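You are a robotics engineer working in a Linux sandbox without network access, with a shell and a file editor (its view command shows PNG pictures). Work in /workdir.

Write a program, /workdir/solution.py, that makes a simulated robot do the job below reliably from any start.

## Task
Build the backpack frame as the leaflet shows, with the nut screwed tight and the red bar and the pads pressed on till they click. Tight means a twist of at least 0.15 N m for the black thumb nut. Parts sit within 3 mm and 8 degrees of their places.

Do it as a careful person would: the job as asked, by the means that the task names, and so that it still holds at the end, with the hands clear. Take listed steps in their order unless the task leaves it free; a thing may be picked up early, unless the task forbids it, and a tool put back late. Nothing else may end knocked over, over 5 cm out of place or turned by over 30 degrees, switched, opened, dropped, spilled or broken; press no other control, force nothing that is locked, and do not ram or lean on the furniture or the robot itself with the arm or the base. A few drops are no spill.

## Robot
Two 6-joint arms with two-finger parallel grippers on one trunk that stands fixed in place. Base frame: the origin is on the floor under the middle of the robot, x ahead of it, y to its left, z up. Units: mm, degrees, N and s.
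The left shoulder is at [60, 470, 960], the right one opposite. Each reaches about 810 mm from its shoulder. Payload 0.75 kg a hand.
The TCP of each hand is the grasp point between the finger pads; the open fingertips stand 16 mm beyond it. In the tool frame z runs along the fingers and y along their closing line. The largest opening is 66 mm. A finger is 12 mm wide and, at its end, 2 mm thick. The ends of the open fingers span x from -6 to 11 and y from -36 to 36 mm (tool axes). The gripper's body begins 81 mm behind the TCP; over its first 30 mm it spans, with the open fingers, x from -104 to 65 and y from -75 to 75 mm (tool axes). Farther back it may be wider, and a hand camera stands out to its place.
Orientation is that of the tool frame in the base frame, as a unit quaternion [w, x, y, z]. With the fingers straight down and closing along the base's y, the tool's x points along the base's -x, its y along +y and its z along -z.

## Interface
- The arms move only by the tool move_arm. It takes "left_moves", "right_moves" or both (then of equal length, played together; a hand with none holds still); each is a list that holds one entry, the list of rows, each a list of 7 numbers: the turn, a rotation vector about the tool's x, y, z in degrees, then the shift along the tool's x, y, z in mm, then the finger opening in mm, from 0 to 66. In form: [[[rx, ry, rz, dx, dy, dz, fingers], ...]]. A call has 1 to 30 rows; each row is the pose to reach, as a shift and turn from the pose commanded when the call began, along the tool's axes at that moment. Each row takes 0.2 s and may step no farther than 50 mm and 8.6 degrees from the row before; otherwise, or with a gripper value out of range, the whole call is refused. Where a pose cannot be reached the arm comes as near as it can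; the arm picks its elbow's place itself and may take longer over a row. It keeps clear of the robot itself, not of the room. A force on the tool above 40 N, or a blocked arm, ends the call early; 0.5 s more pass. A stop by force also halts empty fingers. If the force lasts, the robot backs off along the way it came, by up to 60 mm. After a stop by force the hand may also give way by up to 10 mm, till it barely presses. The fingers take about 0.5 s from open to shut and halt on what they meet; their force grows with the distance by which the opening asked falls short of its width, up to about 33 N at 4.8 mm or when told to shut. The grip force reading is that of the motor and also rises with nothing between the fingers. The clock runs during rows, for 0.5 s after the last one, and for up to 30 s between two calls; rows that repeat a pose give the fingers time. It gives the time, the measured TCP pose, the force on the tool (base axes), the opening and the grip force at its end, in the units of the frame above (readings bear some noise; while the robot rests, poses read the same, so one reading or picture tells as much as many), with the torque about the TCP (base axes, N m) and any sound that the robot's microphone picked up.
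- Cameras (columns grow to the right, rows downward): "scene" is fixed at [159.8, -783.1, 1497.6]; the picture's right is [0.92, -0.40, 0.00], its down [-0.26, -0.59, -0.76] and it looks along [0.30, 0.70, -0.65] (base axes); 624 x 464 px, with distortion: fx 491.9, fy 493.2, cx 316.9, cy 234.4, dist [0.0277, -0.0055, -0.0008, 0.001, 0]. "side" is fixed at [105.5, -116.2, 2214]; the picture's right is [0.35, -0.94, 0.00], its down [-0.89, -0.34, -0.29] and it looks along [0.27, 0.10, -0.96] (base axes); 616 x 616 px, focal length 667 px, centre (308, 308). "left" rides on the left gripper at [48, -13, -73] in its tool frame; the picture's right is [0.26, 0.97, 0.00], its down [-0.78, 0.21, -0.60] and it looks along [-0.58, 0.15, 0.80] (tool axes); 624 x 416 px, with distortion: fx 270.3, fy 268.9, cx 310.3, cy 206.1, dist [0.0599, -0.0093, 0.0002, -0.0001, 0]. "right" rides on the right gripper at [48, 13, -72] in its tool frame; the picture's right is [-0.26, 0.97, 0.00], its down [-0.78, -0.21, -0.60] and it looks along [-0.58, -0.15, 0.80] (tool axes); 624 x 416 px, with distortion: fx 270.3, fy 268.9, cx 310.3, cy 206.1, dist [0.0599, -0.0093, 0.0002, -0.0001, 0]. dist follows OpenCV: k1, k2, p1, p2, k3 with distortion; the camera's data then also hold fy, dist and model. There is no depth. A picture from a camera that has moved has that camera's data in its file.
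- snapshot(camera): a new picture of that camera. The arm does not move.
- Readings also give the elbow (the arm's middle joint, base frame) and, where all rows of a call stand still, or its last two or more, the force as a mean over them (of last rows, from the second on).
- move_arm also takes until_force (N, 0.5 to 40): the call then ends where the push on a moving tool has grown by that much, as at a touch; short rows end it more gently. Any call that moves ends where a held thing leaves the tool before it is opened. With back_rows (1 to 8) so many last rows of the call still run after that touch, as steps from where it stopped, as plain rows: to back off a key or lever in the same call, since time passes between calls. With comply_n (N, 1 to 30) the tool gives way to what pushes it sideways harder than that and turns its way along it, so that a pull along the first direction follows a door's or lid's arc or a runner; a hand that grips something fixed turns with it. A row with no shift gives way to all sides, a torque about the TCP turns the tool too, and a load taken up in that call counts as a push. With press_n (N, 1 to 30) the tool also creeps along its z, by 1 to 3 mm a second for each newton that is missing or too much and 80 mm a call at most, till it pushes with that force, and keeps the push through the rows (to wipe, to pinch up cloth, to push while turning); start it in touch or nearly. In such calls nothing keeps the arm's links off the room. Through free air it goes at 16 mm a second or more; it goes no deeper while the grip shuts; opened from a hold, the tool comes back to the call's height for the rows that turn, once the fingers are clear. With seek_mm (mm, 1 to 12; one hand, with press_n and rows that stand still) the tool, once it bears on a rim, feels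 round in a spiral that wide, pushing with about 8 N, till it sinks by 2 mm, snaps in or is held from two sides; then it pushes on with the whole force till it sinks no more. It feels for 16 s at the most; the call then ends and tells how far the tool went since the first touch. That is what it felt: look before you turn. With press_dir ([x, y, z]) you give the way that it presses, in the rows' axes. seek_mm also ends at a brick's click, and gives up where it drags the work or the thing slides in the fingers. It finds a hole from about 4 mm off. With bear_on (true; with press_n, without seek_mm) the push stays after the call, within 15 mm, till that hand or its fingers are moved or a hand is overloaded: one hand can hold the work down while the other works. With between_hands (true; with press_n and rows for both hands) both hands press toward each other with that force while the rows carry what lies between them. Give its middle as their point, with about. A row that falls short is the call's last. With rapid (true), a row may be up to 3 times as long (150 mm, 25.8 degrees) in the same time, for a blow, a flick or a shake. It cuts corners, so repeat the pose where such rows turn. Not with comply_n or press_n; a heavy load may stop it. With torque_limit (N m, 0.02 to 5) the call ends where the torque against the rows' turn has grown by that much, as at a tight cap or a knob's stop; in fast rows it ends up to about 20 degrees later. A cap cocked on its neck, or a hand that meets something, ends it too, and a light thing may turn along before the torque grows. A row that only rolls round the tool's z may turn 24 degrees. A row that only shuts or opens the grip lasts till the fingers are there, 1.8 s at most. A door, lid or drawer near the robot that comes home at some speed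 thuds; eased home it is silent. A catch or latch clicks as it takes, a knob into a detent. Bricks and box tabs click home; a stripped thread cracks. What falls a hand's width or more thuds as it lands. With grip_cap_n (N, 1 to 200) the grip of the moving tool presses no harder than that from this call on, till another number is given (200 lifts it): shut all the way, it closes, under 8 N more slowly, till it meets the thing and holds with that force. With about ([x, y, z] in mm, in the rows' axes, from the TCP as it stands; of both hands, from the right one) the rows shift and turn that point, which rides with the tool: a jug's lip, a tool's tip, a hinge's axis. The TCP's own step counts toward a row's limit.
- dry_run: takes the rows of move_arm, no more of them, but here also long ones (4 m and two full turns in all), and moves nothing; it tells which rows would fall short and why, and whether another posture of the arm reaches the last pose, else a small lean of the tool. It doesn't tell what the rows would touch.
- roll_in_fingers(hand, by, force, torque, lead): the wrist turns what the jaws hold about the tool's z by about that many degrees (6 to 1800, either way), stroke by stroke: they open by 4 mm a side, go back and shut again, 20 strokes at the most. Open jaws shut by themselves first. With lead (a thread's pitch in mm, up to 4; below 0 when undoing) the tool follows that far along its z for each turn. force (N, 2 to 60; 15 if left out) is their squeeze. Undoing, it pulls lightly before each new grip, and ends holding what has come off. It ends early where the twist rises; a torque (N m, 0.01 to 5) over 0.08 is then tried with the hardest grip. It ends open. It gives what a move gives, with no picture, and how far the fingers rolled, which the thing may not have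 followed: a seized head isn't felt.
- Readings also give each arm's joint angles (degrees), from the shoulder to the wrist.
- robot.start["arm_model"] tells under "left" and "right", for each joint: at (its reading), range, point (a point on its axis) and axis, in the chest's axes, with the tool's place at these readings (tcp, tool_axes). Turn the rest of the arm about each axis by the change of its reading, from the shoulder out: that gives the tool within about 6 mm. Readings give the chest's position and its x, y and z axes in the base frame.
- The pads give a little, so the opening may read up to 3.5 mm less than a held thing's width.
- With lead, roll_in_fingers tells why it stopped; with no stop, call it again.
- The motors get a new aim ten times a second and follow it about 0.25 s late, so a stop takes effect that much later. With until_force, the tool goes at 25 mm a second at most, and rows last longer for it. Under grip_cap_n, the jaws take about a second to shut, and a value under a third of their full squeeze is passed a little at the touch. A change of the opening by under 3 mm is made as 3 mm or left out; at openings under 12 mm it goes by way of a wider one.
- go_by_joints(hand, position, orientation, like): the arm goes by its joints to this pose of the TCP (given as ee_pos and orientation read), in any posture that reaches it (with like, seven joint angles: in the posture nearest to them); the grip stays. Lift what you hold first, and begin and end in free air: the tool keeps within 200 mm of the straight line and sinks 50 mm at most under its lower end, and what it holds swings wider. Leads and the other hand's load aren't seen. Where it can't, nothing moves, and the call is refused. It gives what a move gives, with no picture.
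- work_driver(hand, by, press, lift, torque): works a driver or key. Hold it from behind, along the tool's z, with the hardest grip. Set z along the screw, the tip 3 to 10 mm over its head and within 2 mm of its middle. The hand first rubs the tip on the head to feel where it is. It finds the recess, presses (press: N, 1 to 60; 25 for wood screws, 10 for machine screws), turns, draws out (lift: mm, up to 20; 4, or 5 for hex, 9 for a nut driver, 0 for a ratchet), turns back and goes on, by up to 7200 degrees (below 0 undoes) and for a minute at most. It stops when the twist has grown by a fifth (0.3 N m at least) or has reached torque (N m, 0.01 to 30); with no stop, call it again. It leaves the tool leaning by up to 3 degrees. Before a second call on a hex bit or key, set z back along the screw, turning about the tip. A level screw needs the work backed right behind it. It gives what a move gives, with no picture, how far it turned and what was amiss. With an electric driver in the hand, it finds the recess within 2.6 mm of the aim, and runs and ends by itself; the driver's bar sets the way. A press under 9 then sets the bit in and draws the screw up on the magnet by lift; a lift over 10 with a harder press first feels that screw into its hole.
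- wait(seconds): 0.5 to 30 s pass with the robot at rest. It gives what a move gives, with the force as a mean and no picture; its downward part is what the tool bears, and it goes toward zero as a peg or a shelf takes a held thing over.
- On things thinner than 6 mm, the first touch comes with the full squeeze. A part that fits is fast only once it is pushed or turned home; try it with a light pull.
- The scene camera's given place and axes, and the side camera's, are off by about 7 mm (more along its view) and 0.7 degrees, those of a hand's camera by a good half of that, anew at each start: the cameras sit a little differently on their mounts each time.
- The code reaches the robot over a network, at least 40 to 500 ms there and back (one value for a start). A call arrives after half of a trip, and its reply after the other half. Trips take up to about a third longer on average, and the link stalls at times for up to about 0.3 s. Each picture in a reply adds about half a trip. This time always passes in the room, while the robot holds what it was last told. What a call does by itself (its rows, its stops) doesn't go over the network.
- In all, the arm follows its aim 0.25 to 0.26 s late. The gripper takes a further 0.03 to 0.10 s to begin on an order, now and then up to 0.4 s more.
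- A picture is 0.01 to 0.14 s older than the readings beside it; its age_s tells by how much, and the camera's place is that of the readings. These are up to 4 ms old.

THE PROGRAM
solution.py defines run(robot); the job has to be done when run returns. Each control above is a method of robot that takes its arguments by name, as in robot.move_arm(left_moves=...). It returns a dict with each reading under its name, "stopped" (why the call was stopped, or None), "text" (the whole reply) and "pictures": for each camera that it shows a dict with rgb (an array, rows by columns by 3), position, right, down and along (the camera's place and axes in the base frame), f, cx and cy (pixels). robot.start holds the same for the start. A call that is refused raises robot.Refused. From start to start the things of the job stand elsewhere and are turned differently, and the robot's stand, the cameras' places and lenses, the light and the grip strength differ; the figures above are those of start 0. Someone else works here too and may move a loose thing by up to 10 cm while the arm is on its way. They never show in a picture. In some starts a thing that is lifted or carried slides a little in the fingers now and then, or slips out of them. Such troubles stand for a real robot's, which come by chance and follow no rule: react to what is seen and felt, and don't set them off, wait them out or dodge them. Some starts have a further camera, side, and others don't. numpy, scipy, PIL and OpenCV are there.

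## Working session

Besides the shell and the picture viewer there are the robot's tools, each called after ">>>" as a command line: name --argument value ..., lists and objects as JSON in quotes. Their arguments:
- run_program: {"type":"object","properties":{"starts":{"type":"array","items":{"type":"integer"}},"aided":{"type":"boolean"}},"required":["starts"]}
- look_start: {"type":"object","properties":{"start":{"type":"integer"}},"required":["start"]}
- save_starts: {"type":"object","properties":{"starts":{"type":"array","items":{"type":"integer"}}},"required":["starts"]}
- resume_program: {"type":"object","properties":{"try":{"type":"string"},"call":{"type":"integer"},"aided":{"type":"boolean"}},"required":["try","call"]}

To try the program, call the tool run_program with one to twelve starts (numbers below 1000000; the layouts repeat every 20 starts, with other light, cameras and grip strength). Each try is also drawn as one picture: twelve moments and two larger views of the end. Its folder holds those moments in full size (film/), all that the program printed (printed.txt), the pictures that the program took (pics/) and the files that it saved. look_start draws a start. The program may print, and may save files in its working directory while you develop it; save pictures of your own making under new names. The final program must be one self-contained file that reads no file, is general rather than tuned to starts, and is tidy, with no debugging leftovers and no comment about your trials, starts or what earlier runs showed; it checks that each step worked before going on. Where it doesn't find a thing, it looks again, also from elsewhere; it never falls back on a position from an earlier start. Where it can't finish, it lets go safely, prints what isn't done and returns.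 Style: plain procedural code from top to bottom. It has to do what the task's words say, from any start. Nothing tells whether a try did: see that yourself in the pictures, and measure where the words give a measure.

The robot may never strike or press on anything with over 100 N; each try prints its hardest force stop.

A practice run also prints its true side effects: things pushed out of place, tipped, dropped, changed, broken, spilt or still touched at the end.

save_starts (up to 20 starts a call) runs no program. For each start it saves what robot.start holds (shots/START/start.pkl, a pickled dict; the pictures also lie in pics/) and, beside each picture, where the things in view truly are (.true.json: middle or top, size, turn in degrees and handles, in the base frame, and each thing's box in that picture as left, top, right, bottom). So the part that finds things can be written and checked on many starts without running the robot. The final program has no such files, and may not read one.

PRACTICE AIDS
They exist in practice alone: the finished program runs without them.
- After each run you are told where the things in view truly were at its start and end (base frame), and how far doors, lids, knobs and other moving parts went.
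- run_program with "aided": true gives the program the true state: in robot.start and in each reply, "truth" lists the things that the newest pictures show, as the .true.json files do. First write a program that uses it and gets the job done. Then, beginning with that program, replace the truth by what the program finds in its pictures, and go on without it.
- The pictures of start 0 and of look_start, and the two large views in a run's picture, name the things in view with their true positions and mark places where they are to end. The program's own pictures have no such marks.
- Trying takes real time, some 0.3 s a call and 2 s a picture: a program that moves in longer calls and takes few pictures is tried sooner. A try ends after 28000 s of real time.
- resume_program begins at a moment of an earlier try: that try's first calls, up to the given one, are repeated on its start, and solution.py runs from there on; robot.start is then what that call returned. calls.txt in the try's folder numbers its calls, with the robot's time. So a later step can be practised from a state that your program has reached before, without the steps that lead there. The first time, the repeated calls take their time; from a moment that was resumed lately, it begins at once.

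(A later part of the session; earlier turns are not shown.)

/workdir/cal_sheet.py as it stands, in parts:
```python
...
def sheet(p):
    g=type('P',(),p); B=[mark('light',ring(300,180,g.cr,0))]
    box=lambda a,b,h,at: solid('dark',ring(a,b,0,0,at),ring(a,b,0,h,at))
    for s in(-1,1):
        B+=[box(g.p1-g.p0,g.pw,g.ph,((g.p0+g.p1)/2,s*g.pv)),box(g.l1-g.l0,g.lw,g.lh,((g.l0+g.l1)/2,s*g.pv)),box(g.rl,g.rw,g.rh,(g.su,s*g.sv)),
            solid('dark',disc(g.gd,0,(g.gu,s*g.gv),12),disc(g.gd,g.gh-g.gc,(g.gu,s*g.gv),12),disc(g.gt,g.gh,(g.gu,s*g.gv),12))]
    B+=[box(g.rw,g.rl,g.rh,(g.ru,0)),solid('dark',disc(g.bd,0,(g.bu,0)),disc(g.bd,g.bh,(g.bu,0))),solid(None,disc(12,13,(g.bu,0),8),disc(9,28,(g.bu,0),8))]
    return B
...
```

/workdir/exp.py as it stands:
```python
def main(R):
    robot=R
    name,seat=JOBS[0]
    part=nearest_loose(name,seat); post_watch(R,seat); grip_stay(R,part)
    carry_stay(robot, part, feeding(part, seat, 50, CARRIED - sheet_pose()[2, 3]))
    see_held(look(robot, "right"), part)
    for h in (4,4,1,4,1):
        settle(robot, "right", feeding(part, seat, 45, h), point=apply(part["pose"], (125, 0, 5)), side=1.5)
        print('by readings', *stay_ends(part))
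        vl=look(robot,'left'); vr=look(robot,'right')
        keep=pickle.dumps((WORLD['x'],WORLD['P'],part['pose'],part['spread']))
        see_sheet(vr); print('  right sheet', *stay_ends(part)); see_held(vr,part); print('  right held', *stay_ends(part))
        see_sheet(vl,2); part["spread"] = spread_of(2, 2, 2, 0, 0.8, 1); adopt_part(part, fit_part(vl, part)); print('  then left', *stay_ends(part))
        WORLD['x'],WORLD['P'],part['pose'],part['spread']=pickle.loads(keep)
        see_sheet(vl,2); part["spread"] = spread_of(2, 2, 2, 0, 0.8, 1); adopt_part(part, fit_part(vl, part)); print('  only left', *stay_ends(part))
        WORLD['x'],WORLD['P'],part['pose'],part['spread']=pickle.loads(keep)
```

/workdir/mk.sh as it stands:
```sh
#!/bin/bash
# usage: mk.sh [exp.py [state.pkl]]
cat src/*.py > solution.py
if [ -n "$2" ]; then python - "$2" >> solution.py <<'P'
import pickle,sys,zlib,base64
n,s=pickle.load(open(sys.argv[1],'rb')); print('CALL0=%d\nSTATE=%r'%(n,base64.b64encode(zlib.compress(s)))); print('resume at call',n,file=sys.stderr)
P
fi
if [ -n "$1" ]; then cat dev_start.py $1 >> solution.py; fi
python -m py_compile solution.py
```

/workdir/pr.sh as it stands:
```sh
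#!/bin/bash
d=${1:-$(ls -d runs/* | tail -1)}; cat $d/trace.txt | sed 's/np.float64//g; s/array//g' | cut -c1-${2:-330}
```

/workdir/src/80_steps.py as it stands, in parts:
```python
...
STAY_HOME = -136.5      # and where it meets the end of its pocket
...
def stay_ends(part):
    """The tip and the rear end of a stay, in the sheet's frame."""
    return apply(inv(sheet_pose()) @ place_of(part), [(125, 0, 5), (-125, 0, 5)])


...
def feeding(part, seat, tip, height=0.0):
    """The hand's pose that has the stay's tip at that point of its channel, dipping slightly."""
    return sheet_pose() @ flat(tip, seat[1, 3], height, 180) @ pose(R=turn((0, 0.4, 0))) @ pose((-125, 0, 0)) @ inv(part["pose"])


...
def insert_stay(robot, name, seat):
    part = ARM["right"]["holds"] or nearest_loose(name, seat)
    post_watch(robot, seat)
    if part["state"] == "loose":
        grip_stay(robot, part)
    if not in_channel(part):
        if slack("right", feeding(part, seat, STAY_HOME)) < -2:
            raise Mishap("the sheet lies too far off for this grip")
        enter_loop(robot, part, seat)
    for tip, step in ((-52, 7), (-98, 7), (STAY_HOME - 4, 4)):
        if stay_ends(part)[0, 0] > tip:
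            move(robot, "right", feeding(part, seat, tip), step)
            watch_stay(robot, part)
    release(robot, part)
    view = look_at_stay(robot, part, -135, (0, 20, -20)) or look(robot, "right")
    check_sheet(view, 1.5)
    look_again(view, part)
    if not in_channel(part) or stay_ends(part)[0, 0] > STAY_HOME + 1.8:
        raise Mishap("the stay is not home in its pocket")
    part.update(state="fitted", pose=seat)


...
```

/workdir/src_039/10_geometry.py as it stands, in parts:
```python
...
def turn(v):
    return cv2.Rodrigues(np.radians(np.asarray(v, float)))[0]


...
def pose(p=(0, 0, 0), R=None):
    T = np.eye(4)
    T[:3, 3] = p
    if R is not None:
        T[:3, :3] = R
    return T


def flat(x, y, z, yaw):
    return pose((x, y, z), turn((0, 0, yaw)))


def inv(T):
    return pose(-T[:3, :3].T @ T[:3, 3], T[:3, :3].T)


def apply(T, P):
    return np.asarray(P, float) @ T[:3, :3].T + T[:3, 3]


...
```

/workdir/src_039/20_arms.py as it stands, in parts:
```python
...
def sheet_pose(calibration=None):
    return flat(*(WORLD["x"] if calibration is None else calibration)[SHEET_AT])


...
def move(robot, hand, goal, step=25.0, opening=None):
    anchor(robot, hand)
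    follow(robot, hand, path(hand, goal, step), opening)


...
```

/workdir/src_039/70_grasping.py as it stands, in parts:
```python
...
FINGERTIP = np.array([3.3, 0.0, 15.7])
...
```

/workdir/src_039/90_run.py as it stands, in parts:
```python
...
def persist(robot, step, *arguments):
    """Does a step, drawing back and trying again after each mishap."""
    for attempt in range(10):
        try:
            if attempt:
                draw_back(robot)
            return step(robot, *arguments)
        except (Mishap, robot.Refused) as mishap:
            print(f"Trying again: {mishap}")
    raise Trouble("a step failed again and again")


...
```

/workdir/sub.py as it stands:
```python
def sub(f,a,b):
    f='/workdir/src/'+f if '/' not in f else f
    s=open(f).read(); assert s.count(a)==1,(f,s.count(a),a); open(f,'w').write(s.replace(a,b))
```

```bash
cd /workdir && python t5b.py 042 | tail -24; cat t4.py | head -40; ./pr.sh runs/042_start78 200 | head -30
```

```text
042_start78 70 [760.03 760.09 743.44  16.59  -0.07   4.47   7.17  -2.70]
042_start78 119 [760.76 760.28 743.49  17.27   0.48   6.20   7.59  -1.39]
042_start79 60 [ 762.79  761.21  743.04   19.75    1.57    4.44    3.79    0.65]
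042_start79 107 [763.59 761.87 743.11  20.48   1.72   4.18   4.37  -0.19]
042_start80 60 [762.65 758.11 743.07  19.58   4.54   5.18   5.53  -0.35]
042_start80 126 [763.67 762.13 743.21  20.45   1.54   4.05   4.51  -0.46]
042_start81 58 [ 764.12  762.38  742.79   21.33    1.73    4.45    4.41    0.03]
042_start81 112 [764.71 762.99 742.97  21.75   1.72   4.28   4.97  -0.69]
042_start82 113 [761.27 759.96 743.17  18.11   1.31   4.33   4.61  -0.28]
042_start83 58 [763.61 762.26 743.14  20.46   1.34   4.05   4.87  -0.82]
042_start83 106 [764.31 762.48 743.24  21.07   1.83   3.97   4.45  -0.49]
042_start84 59 [763.57 762.09 743.50  20.07   1.47   3.32   4.20  -0.88]
042_start84 106 [764.55 762.83 743.49  21.06   1.72   4.33   4.99  -0.66]
042_start85 79 [764.02 762.52 742.98  21.03   1.50   2.45   3.98  -1.53]
042_start85 116 [764.56 762.74 742.95  21.61   1.81   2.81   3.29  -0.49]
[763.21 761.60 743.17  20.04   1.62   4.17   4.85  -0.68] [ 1.40  1.34  0.22  1.51  0.93  0.86  1.12  0.74]
[ 0.46  0.13 -0.50  0.50  0.52  0.02 -0.64  1.00]
[0] [-0.68  0.25] 0.6578935982005664
[3] [-0.68  0.25] 0.64225938611253
[4] [-0.68  0.41] 0.6358610036504282
[3, 4] [-0.68  0.17  0.30] 0.5919875861993545
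import glob,re,numpy as np
for d in sorted(glob.glob('runs/0[2-4]*')):
    try: L=open(d+'/trace.txt').read().split('\n')
    except: continue
    out=[];prev=None
    for i,l in enumerate(L):
        m=re.match(r'\s+\d+ stay (?:\d+ [\d.]+ \[.*?\]|none) \[(.*?)\] \[(.*?)\]',l)
        if m:
            tip=np.array(m[1].split(),float)
            if prev is not None and prev>35 and tip[0]<35:
                s=re.search(r'\[(.*?)\]',L[i-1]); out.append('%.0f(%s)'%(tip[0],s[1].split()[0] if s else '?'))
            prev=tip[0]
    if out: print(d[5:],*out)
  search sheet
  survey left 4 
     bar [ 580.1  365.9  747.3]/-0.1/0.6 0.91 
     plate [ 575.3  450.7  755.7]/-0.0/0.5 0.98 
     lumbar pad [ 376.7  299.5  747.1]/80.4/7.6 0.88 
     shoulder pad [ 443.2  454.1  747.6]/90.0/1.6 0.95 
     shoulder pad [ 377.2  454.3  749.8]/90.0/16.0 0.90 
     nut [ 466.4  312.8  745.9]/0.0/29.8 0.86
  survey right 4 
     stay [ 486.2 -272.8  754.8]/15.9/0.1 0.96 
     stay [ 503.0 -329.9  755.5]/15.6/0.6 0.91
==== stay
checkpoint job0 45 t 94.4
  slide [515.4 130.9 -90.1] [ 445.4   90.9 -105.1] 8
   48 sheet True 328 0.96 [-0.2 -0.2 -0.2 -0.1  0.1 -0.0] -> [515.4 130.9 743.4 -90.1] [520, 130, 755]/-90/0
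   51 grip miss [ 1.7  0.2  0.1] open 32 lean 0 w 19.2 q5 57
   56 sheet True 324 1.00 [-0.0 -0.1 -0.0 -0.0  0.0  0.1] -> [ 447.3   89.8  743.4 -104.3] [452, 89, 755]/-104/0
   60 again stay 100 0.88 [ 0.7 -0.5  0.6 -0.0 -0.4 -0.1] 1.0 [ 486.9 -273.1  755.4]/15.8/0.2 | [491, -273, 761]/106/90 [507, -331, 761]/106/90
   62 again stay 100 1.00 [-0.1  0.7 -0.3  0.0  0.2  0.1] 0.8 [ 486.6 -272.5  755.1]/15.9/0.0 | [491, -273, 761]/106/90 [507, -331, 761]/106/90
   67 grip miss [ 1.5  0.7  0.4] open 30 lean 21 w 8.4 q5 64
   70 held True 38 1.00 [-0.8 -0.4  1.6  0.0  0.6 -0.4] X [-85.0  -0.4  48.9] [-20.3  -0.0] w 8.4 | 
   73 held True 36 0.95 [ 0.1 -0.1 -0.2 -0.0  0.1 -0.0] X [-85.0  -0.4  49.1] [-20.3  -0.0] w 8.4 | 
   74 sheet True 339 0.99 [-0.2 -0.1 -0.1 -0.0 -0.0 -0.0] -> [ 448.3   90.0  743.5 -104.2] [452, 89, 755]/-104/0
   74 stay 36 0.85 [-0.9  0.3  0.8  0.0 -0.4  0.4] [ 45.8 -66.6   9.2] [295.8 -63.9   9.9] F [-4.5 -3.9  3.6]
   81 sheet True 339 0.99 [ 0.2  0.1  0.0 -0.0 -0.0  0.0] -> [ 448.4   89.8  743.5 -104.2] [452, 89, 755]/-104/0
   81 stay 34 0.82 [-0.7  0.1  0.2  0.0 -0.3 -0.3] [ -4.3 -62.9   3.6] [245.7 -62.6   5.6] F [-4.1 -5.0  1.8]
   83 sheet True 339 0.99 [ 0.1  0.0  0.0 -0.0 -0.0  0.0] -> [ 448.5   89.7  743.5 -104.2] [452, 89, 755]/-104/0
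   83 stay 47 0.87 [ 0.0  0.1 -1.0 -0.0 -0.3  0.2] [-51.3 -62.6   5.3] [198.7 -62.0   4.4] F [-3.7 -6.1  2.7]
   85 sheet True 374 1.00 [-22.6   2.9   0.1   0.0  -0.0  -0.6] -> [ 456.8  111.0  743.5 -104.8] [460, 110, 755]/-105/0
   85 stay 64 0.91 [ 0.5 -0.3 -0.6 -0.0  0.1 -0.0] [-72.9 -63.6   2.3] [177.1 -62.0   6.0] F [-4.8 -8.7  3.5]
```

```bash
cd /workdir && ./pr.sh runs/042_start78 200 | sed -n '30,62p'; python t4.py | tail -26; grep -h " sheet True" runs/042*/trace.txt | awk -F'[][]' '{split($2,a," "); if (a[1]^2+a[2]^2>9) print}' | cut -c1-150
```

```text
   85 stay 64 0.91 [ 0.5 -0.3 -0.6 -0.0  0.1 -0.0] [-72.9 -63.6   2.3] [177.1 -62.0   6.0] F [-4.8 -8.7  3.5]
   87 sheet True 360 0.98 [-5.1  0.1  0.2  0.0 -0.0 -0.3] -> [ 458.2  115.8  743.5 -105.1] [462, 115, 755]/-105/0
   87 stay 73 0.89 [-0.1 -0.1 -0.5 -0.0 -0.0 -0.1] [-134.2  -63.2    4.2] [115.8 -62.0   5.8] F [-6.1 -9.9  4.6]
   87 release [ -9.2 -62.6   0.0]/-179.7/0.4
   91 sheet True 282 0.98 [-0.7 -0.6  0.2 -0.0  0.1 -0.1] -> [ 457.8  116.4  743.5 -105.2] [461, 115, 755]/-105/0
   91 again stay 72 1.00 [ 3.3  0.1 -2.3  0.0  0.1 -0.2] 4.1 [ 401.0  144.1  741.2]/75.0/0.5 | [404, 142, 749]/165/90 [507, -331, 761]/106/90
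==== stay
checkpoint job1 91 t 176.6
  slide [ 457.8  116.4 -105.2] [ 447.8  116.4 -120.2] 4
   96 sheet True 323 0.95 [ 0.2 -0.1 -0.1 -0.1 -0.0  0.0] -> [ 457.8  116.2  743.5 -105.1] [461, 115, 755]/-105/0
   99 grip miss [ 1.0  1.3  0.2] open 32 lean 0 w 19.2 q5 70
   104 sheet True 324 0.99 [-0.5 -0.2 -0.3 -0.0  0.1  0.0] -> [ 448.7  116.1  743.5 -119.8] [452, 115, 755]/-120/0
   108 again stay 99 0.88 [ 0.9 -0.4 -0.6 -0.0 -0.7  0.4] 1.2 [ 503.9 -330.1  754.8]/16.1/0.1 | [404, 156, 749]/150/90 [507, -331, 761]/106/90
   110 again stay 90 0.99 [-0.6 -0.1  0.4 -0.0  0.4 -0.0] 1.0 [ 503.3 -330.4  755.3]/16.1/0.3 | [404, 156, 749]/150/90 [507, -331, 761]/106/90
   115 grip miss [ 2.9  2.5  0.4] open 30 lean 25 w 8.4 q5 69
   119 held True 36 1.00 [-0.9 -0.1  0.6  0.0  0.5 -0.2] X [-88.1  -0.1  48.3] [-19.7  -0.2] w 8.4 | 
   122 held True 34 0.97 [-0.1 -0.0 -0.1 -0.0  0.1 -0.0] X [-87.9  -0.1  48.4] [-19.8  -0.2] w 8.4 | 
   123 sheet True 344 0.99 [ 0.1 -0.0  0.3  0.0 -0.0 -0.1] -> [ 448.6  116.1  743.5 -119.9] [452, 115, 755]/-120/0
   123 stay 36 0.92 [-0.7  0.4  0.7  0.0 -0.3  0.1] [ 45.6  60.9   9.6] [ 295.6   62.3   10.1] F [-3.8 -3.6  3.3]
   128 sheet True 345 0.99 [ 0.5  0.2  0.2  0.1 -0.1  0.1] -> [ 448.6  115.9  743.6 -119.8] [452, 115, 755]/-120/0
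   128 stay 34 0.85 [-0.7 -0.6 -0.0 -0.0 -0.6  0.1] [-3.0 62.4  5.0] [ 247.0   62.7    5.2] F [-4.5 -5.3  2.6]
   130 sheet True 344 0.99 [-0.0 -0.0  0.1  0.0 -0.0  0.0] -> [ 448.5  115.9  743.6 -119.8] [452, 115, 755]/-120/0
   130 stay 48 0.88 [ 0.5 -0.6 -0.8 -0.0 -0.2 -0.0] [-52.1  61.6   4.5] [ 197.9   61.9    5.3] F [-6.0 -6.2  2.1]
   132 sheet True 322 0.99 [-19.3  -1.5   0.0   0.0   0.0   1.0] -> [ 456.7  133.4  743.6 -118.8] [461, 133, 755]/-119/0
   132 stay 63 0.91 [ 0.8  0.3 -0.4  0.0  0.0  0.0] [-76.9  64.3   3.5] [ 173.1   61.3    6.6] F [-8.0 -9.2  3.1]
   134 sheet True 314 0.97 [-4.2  0.2  0.1  0.0 -0.0  0.4] -> [ 458.8  137.0  743.6 -118.5] [463, 136, 755]/-119/0
   134 stay 70 0.89 [-0.1  0.2  0.1  0.0 -0.2  0.1] [-135.2   62.5    4.3] [ 114.8   60.9    6.6] F [-3.3 -5.1  1.5]
   134 release [-10.2  61.7   0.4]/179.6/0.5
   138 sheet True 226 1.00 [-0.5 -0.2  0.0 -0.0 -0.0 -0.1] -> [ 458.9  137.5  743.6 -118.6] [463, 136, 755]/-119/0
   138 again stay 61 0.98 [ 2.1 -0.9 -1.4 -0.0  0.2 -0.0] 2.7 [ 519.6  118.0  742.7]/61.1/0.7 | [413, 176, 749]/152/90 [523, 117, 749]/151/90
==== bar
checkpoint job2 138 t 257.9
   143 again bar 119 0.78 [-1.1 -0.2 -0.1 -0.2  0.2  0.2] 1.3 [ 581.3  366.2  747.1]/0.1/0.2 | [585, 365, 756]/-90/0
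035_start63 -4(-0.2) -4(-0.1)
035_start64 -5(-0.1) -3(-0.0)
035_start65 -2(-0.4) 13(-15.2) 15(-16.3) -3(-0.3)
035_start66 15(-16.2) 17(-21.0) 18(-21.1) 5(-9.0) 10(-14.6) 16(-19.0) 16(-15.1) 12(-13.3) 9(-11.8)
035_start67 -5(-0.1) -2(0.0)
035_start71 -5(-0.1) -5(-0.1)
035_start73 -6(0.1) -5(-0.0)
036_start66 35(0.1)
037_start66 35(0.2)
038_start66 10(-12.5) -6(0.2) -5(0.0) -4(-0.0) 4(-5.7) -0(-3.9) -4(0.0) -1(-1.4) 4(-5.9) 11(-14.2) -4(0.0) -2(-0.0)
039_start68 -5(0.0) -3(0.0)
039_start69 -4(0.1) -5(0.1)
039_start70 23(-22.3) -5(-0.2) 23(-22.3) 23(-22.3) -5(-0.2)
039_start72 -5(0.1) -6(-0.2)
039_start74 -4(-0.0) -5(-0.1)
039_start75 -4(0.0) -5(0.1)
039_start76 -5(-0.2) -5(-0.1)
039_start77 -4(0.1) -5(0.1)
042_start78 -4(0.2) -3(0.5)
042_start79 -4(-0.0) -4(0.1)
042_start80 -6(-0.1) -3(-0.3)
042_start81 -5(-0.1) -5(0.1)
042_start82 -4(-0.1) -4(-0.2)
042_start83 -5(-0.0) -4(-0.1)
042_start84 -5(0.1) -4(-0.0)
042_start85 -4(0.4) -5(-0.3)
   85 sheet True 374 1.00 [-22.6   2.9   0.1   0.0  -0.0  -0.6] -> [ 456.8  111.0  743.5 -104.8] [460, 110, 755]/-105/0
   87 sheet True 360 0.98 [-5.1  0.1  0.2  0.0 -0.0 -0.3] -> [ 458.2  115.8  743.5 -105.1] [462, 115, 755]/-105/0
   132 sheet True 322 0.99 [-19.3  -1.5   0.0   0.0   0.0   1.0] -> [ 456.7  133.4  743.6 -118.8] [461, 133, 755]/-119/0
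   134 sheet True 314 0.97 [-4.2  0.2  0.1  0.0 -0.0  0.4] -> [ 458.8  137.0  743.6 -118.5] [463, 136, 755]/-119/0
   73 sheet True 352 0.98 [-3.2  0.7 -0.1  0.0  0.0 -0.5] -> [520.5  77.9 743.1 -91.0] [521, 83, 755]/-90/0
   76 sheet True 335 0.98 [-9.4  1.6  0.1 -0.0  0.0 -1.3] -> [522.1  37.9 743.1 -91.4] [522, 39, 756]/-91/0
   93 sheet True 318 0.96 [-3.3  1.2 -0.0  0.0  0.1 -0.7] -> [523.5  41.1 743.2 -92.2] [523, 42, 755]/-92/0
   71 sheet True 349 0.97 [-3.8  0.3 -0.0 -0.0  0.0 -0.5] -> [523.0  37.1 742.9 -90.1] [520, 34, 755]/-91/0
   76 sheet True 354 0.96 [-3.0  0.5 -0.1 -0.0  0.0 -0.4] -> [475.8  29.3 743.1 -90.7] [470, 33, 755]/-90/0
   122 sheet True 313 0.97 [-3.5  0.7 -0.0  0.0  0.0  0.5] -> [ 510.1   25.3  743.2 -104.3] [505, 29, 755]/-104/0
   96 sheet True 384 0.97 [-3.1  0.1 -0.2 -0.0  0.0 -0.4] -> [ 513.1   57.2  743.0 -114.4] [514, 55, 755]/-115/0
```

```bash
cd /workdir && python - <<'E'
from sub import sub
sub('80_steps.py','''    """The hand's pose that has the stay's tip at that point of its channel, dipping slightly."""
    return sheet_pose() @ flat(tip, seat[1, 3], height, 180) @ pose(R=turn((0, 0.4, 0))) @ pose((-125, 0, 0)) @ inv(part["pose"])
''','''    """The hand's pose that has the stay's tip at that point of its channel, dipping so that the fingers clear the sheet."""
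    in_stay = pose((-125, 0, 0)) @ inv(part["pose"])
    along, _, above = apply(in_stay, (8.3, 0, FINGERTIP[2]))
    dip = np.clip(np.degrees((above - 0.9) / along), 0.4, 0.9)
    return sheet_pose() @ flat(tip, seat[1, 3], height, 180) @ pose(R=turn((0, dip, 0))) @ in_stay
''')
sub('80_steps.py','''    for tip, step in ((-52, 7), (-98, 7), (STAY_HOME - 4, 4)):
        if stay_ends(part)[0, 0] > tip:
            move(robot, "right", feeding(part, seat, tip), step)
''','''    for tip, beyond, step in ((-52, 0, 7), (-98, 0, 7), (STAY_HOME, 4, 4), (STAY_HOME, 4, 2)):
        if stay_ends(part)[0, 0] > tip + 1.2:
            move(robot, "right", feeding(part, seat, tip - beyond), step)
''')
sub('90_run.py','except (Mishap, robot.Refused) as mishap:','except (Mishap, robot.Refused, ValueError) as mishap:')
E
echo "UNTIL=2" > exp.py; ./mk.sh exp.py runs/042_start78/state_job0.pkl
```

```text
resume at call 45
```

>>> resume_program --try "042_start78" --call 45 --aided true

```text
start 78: the program ran to its end; ended at 241 s after 84 calls; force stops 0; side effects: none; picture: runs/043_start78/film.png
truly, at the start (base frame, mm): frame stay middle [491.0, -273.0, 761.0], turned 106.0 degrees; frame stay middle [507.0, -331.0, 761.0], turned 106.0 degrees; teal hip plate middle [580.0, 450.0, 758.0], turned -90.0 degrees; red top bar middle [585.0, 365.0, 756.0], turned -90.0 degrees; black thumb nut middle [471.0, 309.0, 752.0], turned 166.0 degrees; shoulder pad middle [448.0, 453.0, 757.0], turned -90.0 degrees; shoulder pad middle [385.0, 453.0, 757.0], turned -90.0 degrees; lumbar pad middle [382.0, 297.0, 756.0], turned 171.0 degrees; backpack frame sheet middle [520.0, 130.0, 755.0], turned -90.0 degrees; pad board middle [520.0, 405.0, 748.0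], turned -90.0 degrees; stay board middle [499.0, -303.0, 750.0], turned -74.0 degrees
truly, at the end (base frame, mm): frame stay middle [400.0, 123.0, 749.0], turned 166.0 degrees; frame stay middle [519.0, 92.0, 749.0], turned 166.0 degrees; teal hip plate middle [580.0, 450.0, 758.0], turned -90.0 degrees; red top bar middle [585.0, 365.0, 756.0], turned -90.0 degrees; black thumb nut middle [471.0, 309.0, 752.0], turned 166.0 degrees; shoulder pad middle [448.0, 453.0, 757.0], turned -90.0 degrees; shoulder pad middle [385.0, 453.0, 757.0], turned -90.0 degrees; lumbar pad middle [382.0, 297.0, 756.0], turned 171.0 degrees; backpack frame sheet middle [457.0, 96.0, 755.0], turned -104.0 degrees; pad board middle [520.0, 405.0, 748.0], turned -90.0 degrees; stay board middle [499.0, -303.0, 750.0], turned -74.0 degrees; leaflet middle [821.0, 13.0, 873.0], turned -94.0 degrees; lining middle [876.0, 437.0, 759.0], its own corners [[847.0, 498.0, 741.0], [773.0, 376.0, 752.0], [960.0, 433.0, 741.0], [882.0, 556.0, 741.0]], 30% lying open
```

```bash
cd /workdir && ./pr.sh runs/043_start78 160 | grep -v again; rm -f exp.py; touch exp.py; ./mk.sh exp.py runs/042_start81/state_job7.pkl
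```

```text
==== stay
checkpoint job0 45 t 0
  slide [515.4 130.9 -90.1] [ 445.4   90.9 -105.1] 8
   48 sheet True 325 0.96 [-0.3  0.0 -0.2 -0.1  0.1  0.0] -> [515.6 130.9 743.4 -90.0] [520, 130, 755]/-90/0
   51 grip miss [ 2.2  0.7  0.1] open 32 lean 0 w 19.2 q5 57
   56 sheet True 324 1.00 [-0.5 -0.8  0.0 -0.1 -0.0  0.2] -> [ 449.6   89.6  743.4 -104.1] [454, 88, 755]/-104/0
   69 grip miss [ 1.5  0.7  0.4] open 30 lean 21 w 8.4 q5 63
   72 held True 38 1.00 [-1.0 -0.1  0.9  0.0  0.8 -0.2] X [-86.3  -0.1  49.7] [-20.1  -0.0] w 8.4 | 
   75 held True 37 1.00 [ 0.0  0.0  0.3 -0.0 -0.1  0.0] X [-86.4  -0.1  49.5] [-20.0  -0.0] w 8.4 | 
   76 sheet True 335 0.99 [ 0.2 -0.2 -0.4 -0.1  0.1 -0.1] -> [ 450.3   89.3  743.5 -104.1] [454, 88, 755]/-104/0
   76 stay 34 0.77 [-0.3  0.2 -0.1  0.0 -0.2  0.4] [ 44.7 -65.1   7.8] [294.6 -62.6   9.4] F [-3.2 -2.4  3.7]
   80 sheet True 336 0.99 [-0.2 -0.3 -0.1 -0.0  0.0 -0.0] -> [ 450.1   89.4  743.5 -104.1] [454, 88, 755]/-104/0
   80 stay 33 0.80 [-0.3 -0.0 -0.4 -0.0 -0.1 -0.3] [ -4.0 -61.3   4.9] [246.0 -63.0   6.5] F [-4.2 -5.6  2.0]
   82 sheet True 338 1.00 [-0.1 -0.0 -0.1 -0.0  0.0 -0.0] -> [ 450.1   89.4  743.5 -104.1] [454, 88, 755]/-104/0
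   82 stay 49 0.90 [-0.1  0.3 -0.9  0.0 -0.2  0.2] [-51.1 -61.2   3.4] [198.9 -61.9   4.6] F [-4.0 -6.7  2.3]
   84 sheet True 342 0.99 [-3.4  0.8 -0.0 -0.0  0.0 -0.2] -> [ 451.7   92.5  743.5 -104.3] [456, 92, 755]/-104/0
   84 stay 63 0.90 [ 0.4 -0.0 -0.6 -0.0  0.0  0.0] [-93.9 -63.8   2.8] [156.1 -61.6   5.6] F [-5.2 -7.5  2.1]
   86 sheet True 346 0.98 [-2.8  0.4 -0.0 -0.0  0.0 -0.2] -> [ 452.7   95.0  743.5 -104.5] [456, 94, 755]/-105/0
   86 stay 64 0.89 [-0.2 -0.5 -0.3 -0.0  0.1  0.1] [-135.7  -63.0    3.2] [114.3 -61.5   6.0] F [-3.3 -5.9  2.2]
   86 release [-10.6 -62.3  -0.4]/-179.7/0.6
   90 sheet True 291 0.99 [-0.6 -0.5  0.2 -0.0  0.1 -0.2] -> [ 452.3   95.3  743.5 -104.7] [456, 94, 755]/-105/0
==== stay
checkpoint job1 90 t 171.8
   106 grip miss [ 1.7 -0.8  0.2] open 30 lean 25 w 8.4 q5 67
   110 held True 38 1.00 [-0.0 -0.1  0.5  0.0  0.3 -0.2] X [-85.4  -0.1  51.3] [-19.7  -0.2] w 8.4 | 
   115 held True 39 1.00 [ 0.1 -0.1 -0.3 -0.0  0.1 -0.0] X [-85.3  -0.2  51.6] [-19.8  -0.2] w 8.4 | 
   116 sheet True 336 0.99 [ 0.6  0.6  0.3  0.1 -0.1  0.2] -> [ 452.6   94.9  743.6 -104.5] [456, 94, 755]/-105/0
   116 stay 38 0.95 [-0.7 -0.1  0.6 -0.0 -0.3  0.1] [ 45.4  60.6   9.4] [ 295.4   60.7    9.7] F [-2.6 -1.7  1.7]
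   119 sheet True 338 0.99 [ 0.2  0.2  0.1  0.1 -0.1  0.0] -> [ 452.6   95.0  743.6 -104.5] [456, 94, 755]/-105/0
   119 stay 34 0.83 [-0.4 -0.2 -0.3 -0.0 -0.4 -0.2] [-2.8 62.0  4.4] [ 247.2   61.6    5.1] F [-6.8 -5.8  3.0]
   121 sheet True 338 0.99 [ 0.0  0.1  0.1  0.1 -0.0  0.0] -> [ 452.6   95.1  743.6 -104.5] [456, 94, 755]/-105/0
   121 stay 46 0.89 [-0.3 -0.1 -0.3 -0.0 -0.3  0.3] [-50.5  61.5   3.2] [ 199.5   62.6    4.9] F [-7.5 -6.9  3.0]
   123 sheet True 334 0.98 [-0.0 -0.1  0.0  0.1 -0.0 -0.0] -> [ 452.5   95.4  743.6 -104.5] [456, 94, 755]/-105/0
   123 stay 65 0.92 [ 0.8 -0.0 -0.3  0.0  0.0 -0.0] [-99.1  61.9   4.4] [ 150.9   61.2    6.2] F [-8.1 -7.4  2.2]
   125 sheet True 331 0.98 [-1.7  0.2 -0.0  0.0 -0.0  0.3] -> [ 453.0   97.1  743.6 -104.2] [457, 96, 755]/-104/0
   125 stay 58 0.91 [ 0.0  0.6 -0.2  0.0 -0.1  0.2] [-135.5   62.2    2.4] [ 114.5   61.4    4.4] F [-11.6 -11.7   2.2]
   125 release [-10.4  61.8  -1.6]/179.8/0.5
   129 sheet True 223 0.99 [-0.2 -0.3  0.4 -0.1  0.0 -0.1] -> [ 453.0   97.3  743.7 -104.3] [457, 96, 755]/-104/0resume at call 469
```

>>> resume_program --try "042_start81" --call 469 --aided true

```text
start 81: the program ran to its end; ended at 952 s after 43 calls; force stops 0; side effects: none; picture: runs/044_start81/film.png
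truly, at the start (base frame, mm): frame stay middle [492.0, -385.0, 761.0], turned 98.0 degrees; frame stay middle [500.0, -445.0, 761.0], turned 98.0 degrees; teal hip plate middle [580.0, 350.0, 758.0], turned -90.0 degrees; red top bar middle [585.0, 265.0, 756.0], turned -90.0 degrees; black thumb nut middle [387.0, 148.0, 746.0], turned -114.0 degrees; shoulder pad middle [448.0, 353.0, 757.0], turned -90.0 degrees; shoulder pad middle [382.0, 424.0, 749.0], turned -1.0 degrees; lumbar pad middle [363.0, 218.0, 758.0], turned 67.0 degrees; pad board middle [520.0, 305.0, 748.0], turned -90.0 degrees; backpack frame sheet middle [520.0, 30.0, 755.0], turned -90.0 degrees
truly, at the end (base frame, mm): frame stay middle [455.0, 47.0, 749.0], turned 177.0 degrees; frame stay middle [579.0, 40.0, 749.0], turned 177.0 degrees; teal hip plate middle [521.0, 115.0, 759.0], turned -94.0 degrees; red top bar middle [508.0, -90.0, 752.0], turned -93.0 degrees; black thumb nut middle [520.0, 114.0, 768.0], turned 19.0 degrees; shoulder pad middle [539.0, -31.0, 753.0], turned 87.0 degrees; shoulder pad middle [485.0, -28.0, 753.0], turned 87.0 degrees; lumbar pad middle [517.0, 50.0, 755.0], turned 86.0 degrees; stay board middle [496.0, -416.0, 750.0], turned -82.0 degrees; pad board middle [520.0, 305.0, 748.0], turned -90.0 degrees; backpack frame sheet middle [516.0, 32.0, 755.0], turned -93.0 degrees
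Trying again: the shoulder pad is not where it was
```

```bash
cd /workdir && ./mk.sh none.py && cp -r src src_045
```

```text
(no output)
```

>>> run_program --starts '[86,87,88,89,90,91,92,93]' --aided true

```text
start 86: the program ran to its end; ended at 777 s after 445 calls; force stops 0; side effects: none; picture: runs/045_start86/film.png
truly, at the start (base frame, mm): frame stay middle [554.0, -297.0, 761.0], turned 107.0 degrees; frame stay middle [572.0, -354.0, 761.0], turned 107.0 degrees; teal hip plate middle [580.0, 400.0, 758.0], turned -90.0 degrees; red top bar middle [596.0, 326.0, 756.0], turned 77.0 degrees; black thumb nut middle [461.0, 337.0, 754.0], turned -48.0 degrees; shoulder pad middle [448.0, 403.0, 757.0], turned -90.0 degrees; shoulder pad middle [377.0, 370.0, 757.0], turned -23.0 degrees; lumbar pad middle [381.0, 283.0, 759.0], turned 175.0 degrees; pad board middle [520.0, 355.0, 748.0], turned -90.0 degrees; backpack frame sheet middle [520.0, 80.0, 755.0], turned -90.0 degrees
truly, at the end (base frame, mm): frame stay middle [451.0, 93.0, 749.0], turned 180.0 degrees; frame stay middle [576.0, 92.0, 749.0], turned 180.0 degrees; teal hip plate middle [514.0, 164.0, 759.0], turned -91.0 degrees; red top bar middle [513.0, -40.0, 752.0], turned -90.0 degrees; black thumb nut middle [514.0, 164.0, 768.0], turned 103.0 degrees; shoulder pad middle [486.0, 20.0, 753.0], turned 90.0 degrees; shoulder pad middle [540.0, 20.0, 753.0], turned 90.0 degrees; lumbar pad middle [513.0, 100.0, 755.0], turned -90.0 degrees; pad board middle [520.0, 355.0, 748.0], turned -90.0 degrees; stay board middle [563.0, -327.0, 750.0], turned -73.0 degrees; backpack frame sheet middle [513.0, 82.0, 755.0], turned -90.0 degrees; teal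 cord lock barrel middle [660.0, -645.0, 764.0], turned -90.0 degrees
Trying again: the bar slipped out of the fingers
The frame is built.

start 87: the program ran to its end; ended at 886 s after 463 calls; force stops 0; side effects: none; picture: runs/045_start87/film.png
truly, at the start (base frame, mm): frame stay middle [484.0, -422.0, 761.0], turned 90.0 degrees; frame stay middle [484.0, -482.0, 761.0], turned 90.0 degrees; teal hip plate middle [530.0, 300.0, 758.0], turned -90.0 degrees; red top bar middle [535.0, 215.0, 756.0], turned -90.0 degrees; black thumb nut middle [418.0, 193.0, 754.0], turned 90.0 degrees; shoulder pad middle [398.0, 303.0, 757.0], turned -90.0 degrees; shoulder pad middle [306.0, 375.0, 749.0], turned 45.0 degrees; lumbar pad middle [350.0, 208.0, 759.0], turned 0.0 degrees; pad board middle [470.0, 255.0, 748.0], turned -90.0 degrees; backpack frame sheet middle [470.0, -20.0, 755.0], turned -90.0 degrees; leaflet middle [708.0, -82.0, 873.0], turned -80.0 degrees
truly, at the end (base frame, mm): frame stay middle [400.0, -8.0, 749.0], turned 177.0 degrees; frame stay middle [523.0, -15.0, 749.0], turned 177.0 degrees; teal hip plate middle [465.0, 59.0, 759.0], turned -94.0 degrees; red top bar middle [454.0, -145.0, 752.0], turned -93.0 degrees; black thumb nut middle [465.0, 59.0, 768.0], turned -178.0 degrees; shoulder pad middle [484.0, -86.0, 753.0], turned 87.0 degrees; shoulder pad middle [430.0, -83.0, 753.0], turned 86.0 degrees; lumbar pad middle [462.0, -5.0, 755.0], turned 87.0 degrees; stay board middle [484.0, -453.0, 750.0], turned -90.0 degrees; pad board middle [470.0, 255.0, 748.0], turned -90.0 degrees; backpack frame sheet middle [461.0, -23.0, 755.0], turned -93.0 degrees
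Trying again: the nut is not where it was
The frame is built.

start 88: the program ran to its end; ended at 625 s after 342 calls; force stops 0; side effects: none; picture: runs/045_start88/film.png
truly, at the start (base frame, mm): frame stay middle [558.0, -279.0, 761.0], turned 78.0 degrees; frame stay middle [545.0, -338.0, 761.0], turned 78.0 degrees; teal hip plate middle [630.0, 400.0, 758.0], turned -90.0 degrees; red top bar middle [635.0, 315.0, 756.0], turned -90.0 degrees; black thumb nut middle [518.0, 293.0, 754.0], turned 90.0 degrees; shoulder pad middle [498.0, 403.0, 757.0], turned -90.0 degrees; shoulder pad middle [411.0, 471.0, 753.0], turned 101.0 degrees; lumbar pad middle [427.0, 272.0, 759.0], turned 96.0 degrees; pad board middle [570.0, 355.0, 748.0], turned -90.0 degrees; backpack frame sheet middle [570.0, 80.0, 755.0], turned -90.0 degrees
truly, at the end (base frame, mm): frame stay middle [490.0, 172.0, 749.0], turned 115.0 degrees; frame stay middle [542.0, 59.0, 749.0], turned 115.0 degrees; teal hip plate middle [630.0, 400.0, 758.0], turned -90.0 degrees; red top bar middle [523.0, 490.0, 748.0], turned -89.0 degrees; black thumb nut middle [518.0, 293.0, 754.0], turned 90.0 degrees; shoulder pad middle [498.0, 403.0, 757.0], turned -90.0 degrees; shoulder pad middle [411.0, 471.0, 753.0], turned 101.0 degrees; lumbar pad middle [427.0, 272.0, 759.0], turned 96.0 degrees; stay board middle [551.0, -310.0, 750.0], turned -102.0 degrees; pad board middle [570.0, 355.0, 748.0], turned -90.0 degrees; backpack frame sheet middle [505.0, 111.0, 755.0], turned -155.0 degrees; teal cord lock barrel middle [710.0, -645.0, 764.0], turned -90.0 degrees
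Trying again: the bar did not click
Trying again: the bar did not click
Trying again: the bar did not click
Trying again: the bar did not click
Trying again: the bar did not click
Trying again: the bar did not click
Trying again: the bar did not click
Trying again: the bar did not click
Trying again: the bar did not click
Trying again: the bar did not click
Stopped, as a step failed again and again. Not done: bar, plate, nut, lumbar pad, shoulder pad, shoulder pad.

start 89: the program ran to its end; ended at 918 s after 489 calls; force stops 0; side effects: none; picture: runs/045_start89/film.png
truly, at the start (base frame, mm): frame stay middle [505.0, -336.0, 761.0], turned 101.0 degrees; frame stay middle [516.0, -395.0, 761.0], turned 101.0 degrees; teal hip plate middle [532.0, 360.0, 758.0], turned -89.0 degrees; red top bar middle [538.0, 275.0, 756.0], turned -89.0 degrees; black thumb nut middle [440.0, 205.0, 746.0], turned -180.0 degrees; shoulder pad middle [400.0, 361.0, 757.0], turned -89.0 degrees; shoulder pad middle [319.0, 331.0, 757.0], turned 177.0 degrees; lumbar pad middle [318.0, 218.0, 758.0], turned 142.0 degrees; backpack frame sheet middle [470.0, 30.0, 755.0], turned -90.0 degrees; pad board middle [472.0, 314.0, 748.0], turned -89.0 degrees
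truly, at the end (base frame, mm): frame stay middle [402.0, 38.0, 749.0], turned 179.0 degrees; frame stay middle [525.0, 36.0, 749.0], turned 179.0 degrees; teal hip plate middle [464.0, 108.0, 759.0], turned -91.0 degrees; red top bar middle [461.0, -96.0, 752.0], turned -91.0 degrees; black thumb nut middle [465.0, 108.0, 768.0], turned 25.0 degrees; shoulder pad middle [435.0, -35.0, 753.0], turned 89.0 degrees; shoulder pad middle [489.0, -36.0, 753.0], turned -91.0 degrees; lumbar pad middle [464.0, 44.0, 755.0], turned -91.0 degrees; pad board middle [472.0, 314.0, 748.0], turned -89.0 degrees; stay board middle [511.0, -366.0, 750.0], turned -79.0 degrees; teal cord lock barrel middle [610.0, -695.0, 764.0], turned -90.0 degrees; backpack frame sheet middle [463.0, 26.0, 755.0], turned -91.0 degrees
Trying again: the stay missed its loop
The frame is built.

start 90: the program ran to its end; ended at 841 s after 447 calls; force stops 0; side effects: none; picture: runs/045_start90/film.png
truly, at the start (base frame, mm): frame stay middle [501.0, -360.0, 761.0], turned 103.0 degrees; frame stay middle [514.0, -419.0, 761.0], turned 103.0 degrees; teal hip plate middle [530.0, 350.0, 758.0], turned -90.0 degrees; red top bar middle [547.0, 244.0, 756.0], turned 95.0 degrees; black thumb nut middle [413.0, 286.0, 754.0], turned -169.0 degrees; shoulder pad middle [398.0, 353.0, 757.0], turned -90.0 degrees; shoulder pad middle [306.0, 343.0, 755.0], turned 174.0 degrees; lumbar pad middle [330.0, 254.0, 759.0], turned 74.0 degrees; backpack frame sheet middle [470.0, 30.0, 755.0], turned -90.0 degrees; pad board middle [470.0, 305.0, 748.0], turned -90.0 degrees
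truly, at the end (base frame, mm): frame stay middle [400.0, 42.0, 749.0], turned 179.0 degrees; frame stay middle [525.0, 41.0, 749.0], turned 180.0 degrees; teal hip plate middle [463.0, 111.0, 759.0], turned -91.0 degrees; red top bar middle [462.0, -92.0, 752.0], turned -91.0 degrees; black thumb nut middle [463.0, 112.0, 768.0], turned -20.0 degrees; shoulder pad middle [435.0, -32.0, 753.0], turned -91.0 degrees; shoulder pad middle [489.0, -32.0, 753.0], turned 90.0 degrees; lumbar pad middle [463.0, 48.0, 755.0], turned 89.0 degrees; pad board middle [470.0, 305.0, 748.0], turned -90.0 degrees; stay board middle [508.0, -391.0, 750.0], turned -77.0 degrees; teal cord lock barrel middle [610.0, -695.0, 764.0], turned -90.0 degrees; backpack frame sheet middle [463.0, 30.0, 755.0], turned -90.0 degrees
The frame is built.

start 91: the program ran to its end; ended at 780 s after 395 calls; force stops 0; side effects: none; picture: runs/045_start91/film.png
truly, at the start (base frame, mm): frame stay middle [475.0, -302.0, 761.0], turned 96.0 degrees; frame stay middle [481.0, -362.0, 761.0], turned 96.0 degrees; teal hip plate middle [530.0, 400.0, 758.0], turned -90.0 degrees; red top bar middle [523.0, 265.0, 756.0], turned 92.0 degrees; black thumb nut middle [454.0, 333.0, 754.0], turned 166.0 degrees; shoulder pad middle [405.0, 391.0, 757.0], turned 93.0 degrees; shoulder pad middle [338.0, 479.0, 749.0], turned -21.0 degrees; lumbar pad middle [332.0, 302.0, 759.0], turned -63.0 degrees; pad board middle [470.0, 355.0, 748.0], turned -90.0 degrees; backpack frame sheet middle [470.0, 80.0, 755.0], turned -90.0 degrees
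truly, at the end (base frame, mm): frame stay middle [402.0, 90.0, 749.0], turned 180.0 degrees; frame stay middle [525.0, 89.0, 749.0], turned 179.0 degrees; teal hip plate middle [464.0, 160.0, 759.0], turned -91.0 degrees; red top bar middle [462.0, -43.0, 752.0], turned -91.0 degrees; black thumb nut middle [464.0, 161.0, 768.0], turned -80.0 degrees; shoulder pad middle [489.0, 16.0, 753.0], turned 88.0 degrees; shoulder pad middle [435.0, 17.0, 753.0], turned -91.0 degrees; lumbar pad middle [463.0, 97.0, 755.0], turned -91.0 degrees; pad board middle [470.0, 355.0, 748.0], turned -90.0 degrees; stay board middle [478.0, -333.0, 750.0], turned -84.0 degrees; backpack frame sheet middle [463.0, 79.0, 755.0], turned -91.0 degrees; teal cord lock barrel middle [610.0, -645.0, 764.0], turned -90.0 degrees; red cord lock barrel middle [670.0, -645.0, 764.0], turned -90.0 degrees; barrel block middle [670.0, -645.0, 746.0], turned -90.0 degrees
The frame is built.

start 92: the program ran to its end; ended at 945 s after 463 calls; force stops 0; side effects: none; picture: runs/045_start92/film.png
truly, at the start (base frame, mm): frame stay middle [558.0, -375.0, 761.0], turned 70.0 degrees; frame stay middle [538.0, -431.0, 761.0], turned 70.0 degrees; teal hip plate middle [530.0, 350.0, 758.0], turned -90.0 degrees; red top bar middle [535.0, 265.0, 756.0], turned -90.0 degrees; black thumb nut middle [418.0, 243.0, 754.0], turned 90.0 degrees; shoulder pad middle [404.0, 376.0, 757.0], turned -115.0 degrees; shoulder pad middle [322.0, 179.0, 749.0], turned -42.0 degrees; lumbar pad middle [310.0, 271.0, 758.0], turned 83.0 degrees; pad board middle [470.0, 305.0, 748.0], turned -90.0 degrees; backpack frame sheet middle [470.0, 30.0, 755.0], turned -90.0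 degrees; stay board middle [548.0, -404.0, 750.0], turned -110.0 degrees; leaflet middle [755.0, -42.0, 873.0], turned -88.0 degrees
truly, at the end (base frame, mm): frame stay middle [404.0, 36.0, 749.0], turned 180.0 degrees; frame stay middle [528.0, 40.0, 749.0], turned 180.0 degrees; teal hip plate middle [466.0, 111.0, 759.0], turned -91.0 degrees; red top bar middle [466.0, -93.0, 752.0], turned -90.0 degrees; black thumb nut middle [466.0, 111.0, 768.0], turned -135.0 degrees; shoulder pad middle [439.0, -33.0, 753.0], turned -90.0 degrees; shoulder pad middle [493.0, -33.0, 753.0], turned 90.0 degrees; lumbar pad middle [466.0, 47.0, 755.0], turned 90.0 degrees; pad board middle [470.0, 305.0, 748.0], turned -90.0 degrees; stay board middle [548.0, -404.0, 750.0], turned -110.0 degrees; backpack frame sheet middle [466.0, 29.0, 755.0], turned -90.0 degrees
Trying again: the plate did not drop over its key
The frame is built.

start 93: the program ran to its end; ended at 883 s after 493 calls; force stops 0; side effects: none; picture: runs/045_start93/film.png
truly, at the start (base frame, mm): frame stay middle [591.0, -419.0, 761.0], turned 68.0 degrees; frame stay middle [568.0, -475.0, 761.0], turned 68.0 degrees; teal hip plate middle [580.0, 300.0, 758.0], turned -90.0 degrees; red top bar middle [584.0, 185.0, 756.0], turned -73.0 degrees; black thumb nut middle [460.0, 214.0, 754.0], turned -97.0 degrees; shoulder pad middle [448.0, 303.0, 757.0], turned -90.0 degrees; shoulder pad middle [393.0, 350.0, 756.0], turned -73.0 degrees; lumbar pad middle [376.0, 181.0, 759.0], turned -100.0 degrees; pad board middle [520.0, 255.0, 748.0], turned -90.0 degrees; backpack frame sheet middle [520.0, -20.0, 755.0], turned -90.0 degrees
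truly, at the end (base frame, mm): frame stay middle [456.0, -7.0, 749.0], turned 179.0 degrees; frame stay middle [580.0, -10.0, 749.0], turned 179.0 degrees; teal hip plate middle [518.0, 63.0, 759.0], turned -92.0 degrees; red top bar middle [514.0, -141.0, 752.0], turned -92.0 degrees; black thumb nut middle [519.0, 63.0, 768.0], turned -2.0 degrees; shoulder pad middle [542.0, -82.0, 753.0], turned 89.0 degrees; shoulder pad middle [488.0, -81.0, 753.0], turned 89.0 degrees; lumbar pad middle [517.0, -1.0, 755.0], turned -91.0 degrees; pad board middle [520.0, 255.0, 748.0], turned -90.0 degrees; stay board middle [579.0, -448.0, 750.0], turned -112.0 degrees
The frame is built.
```

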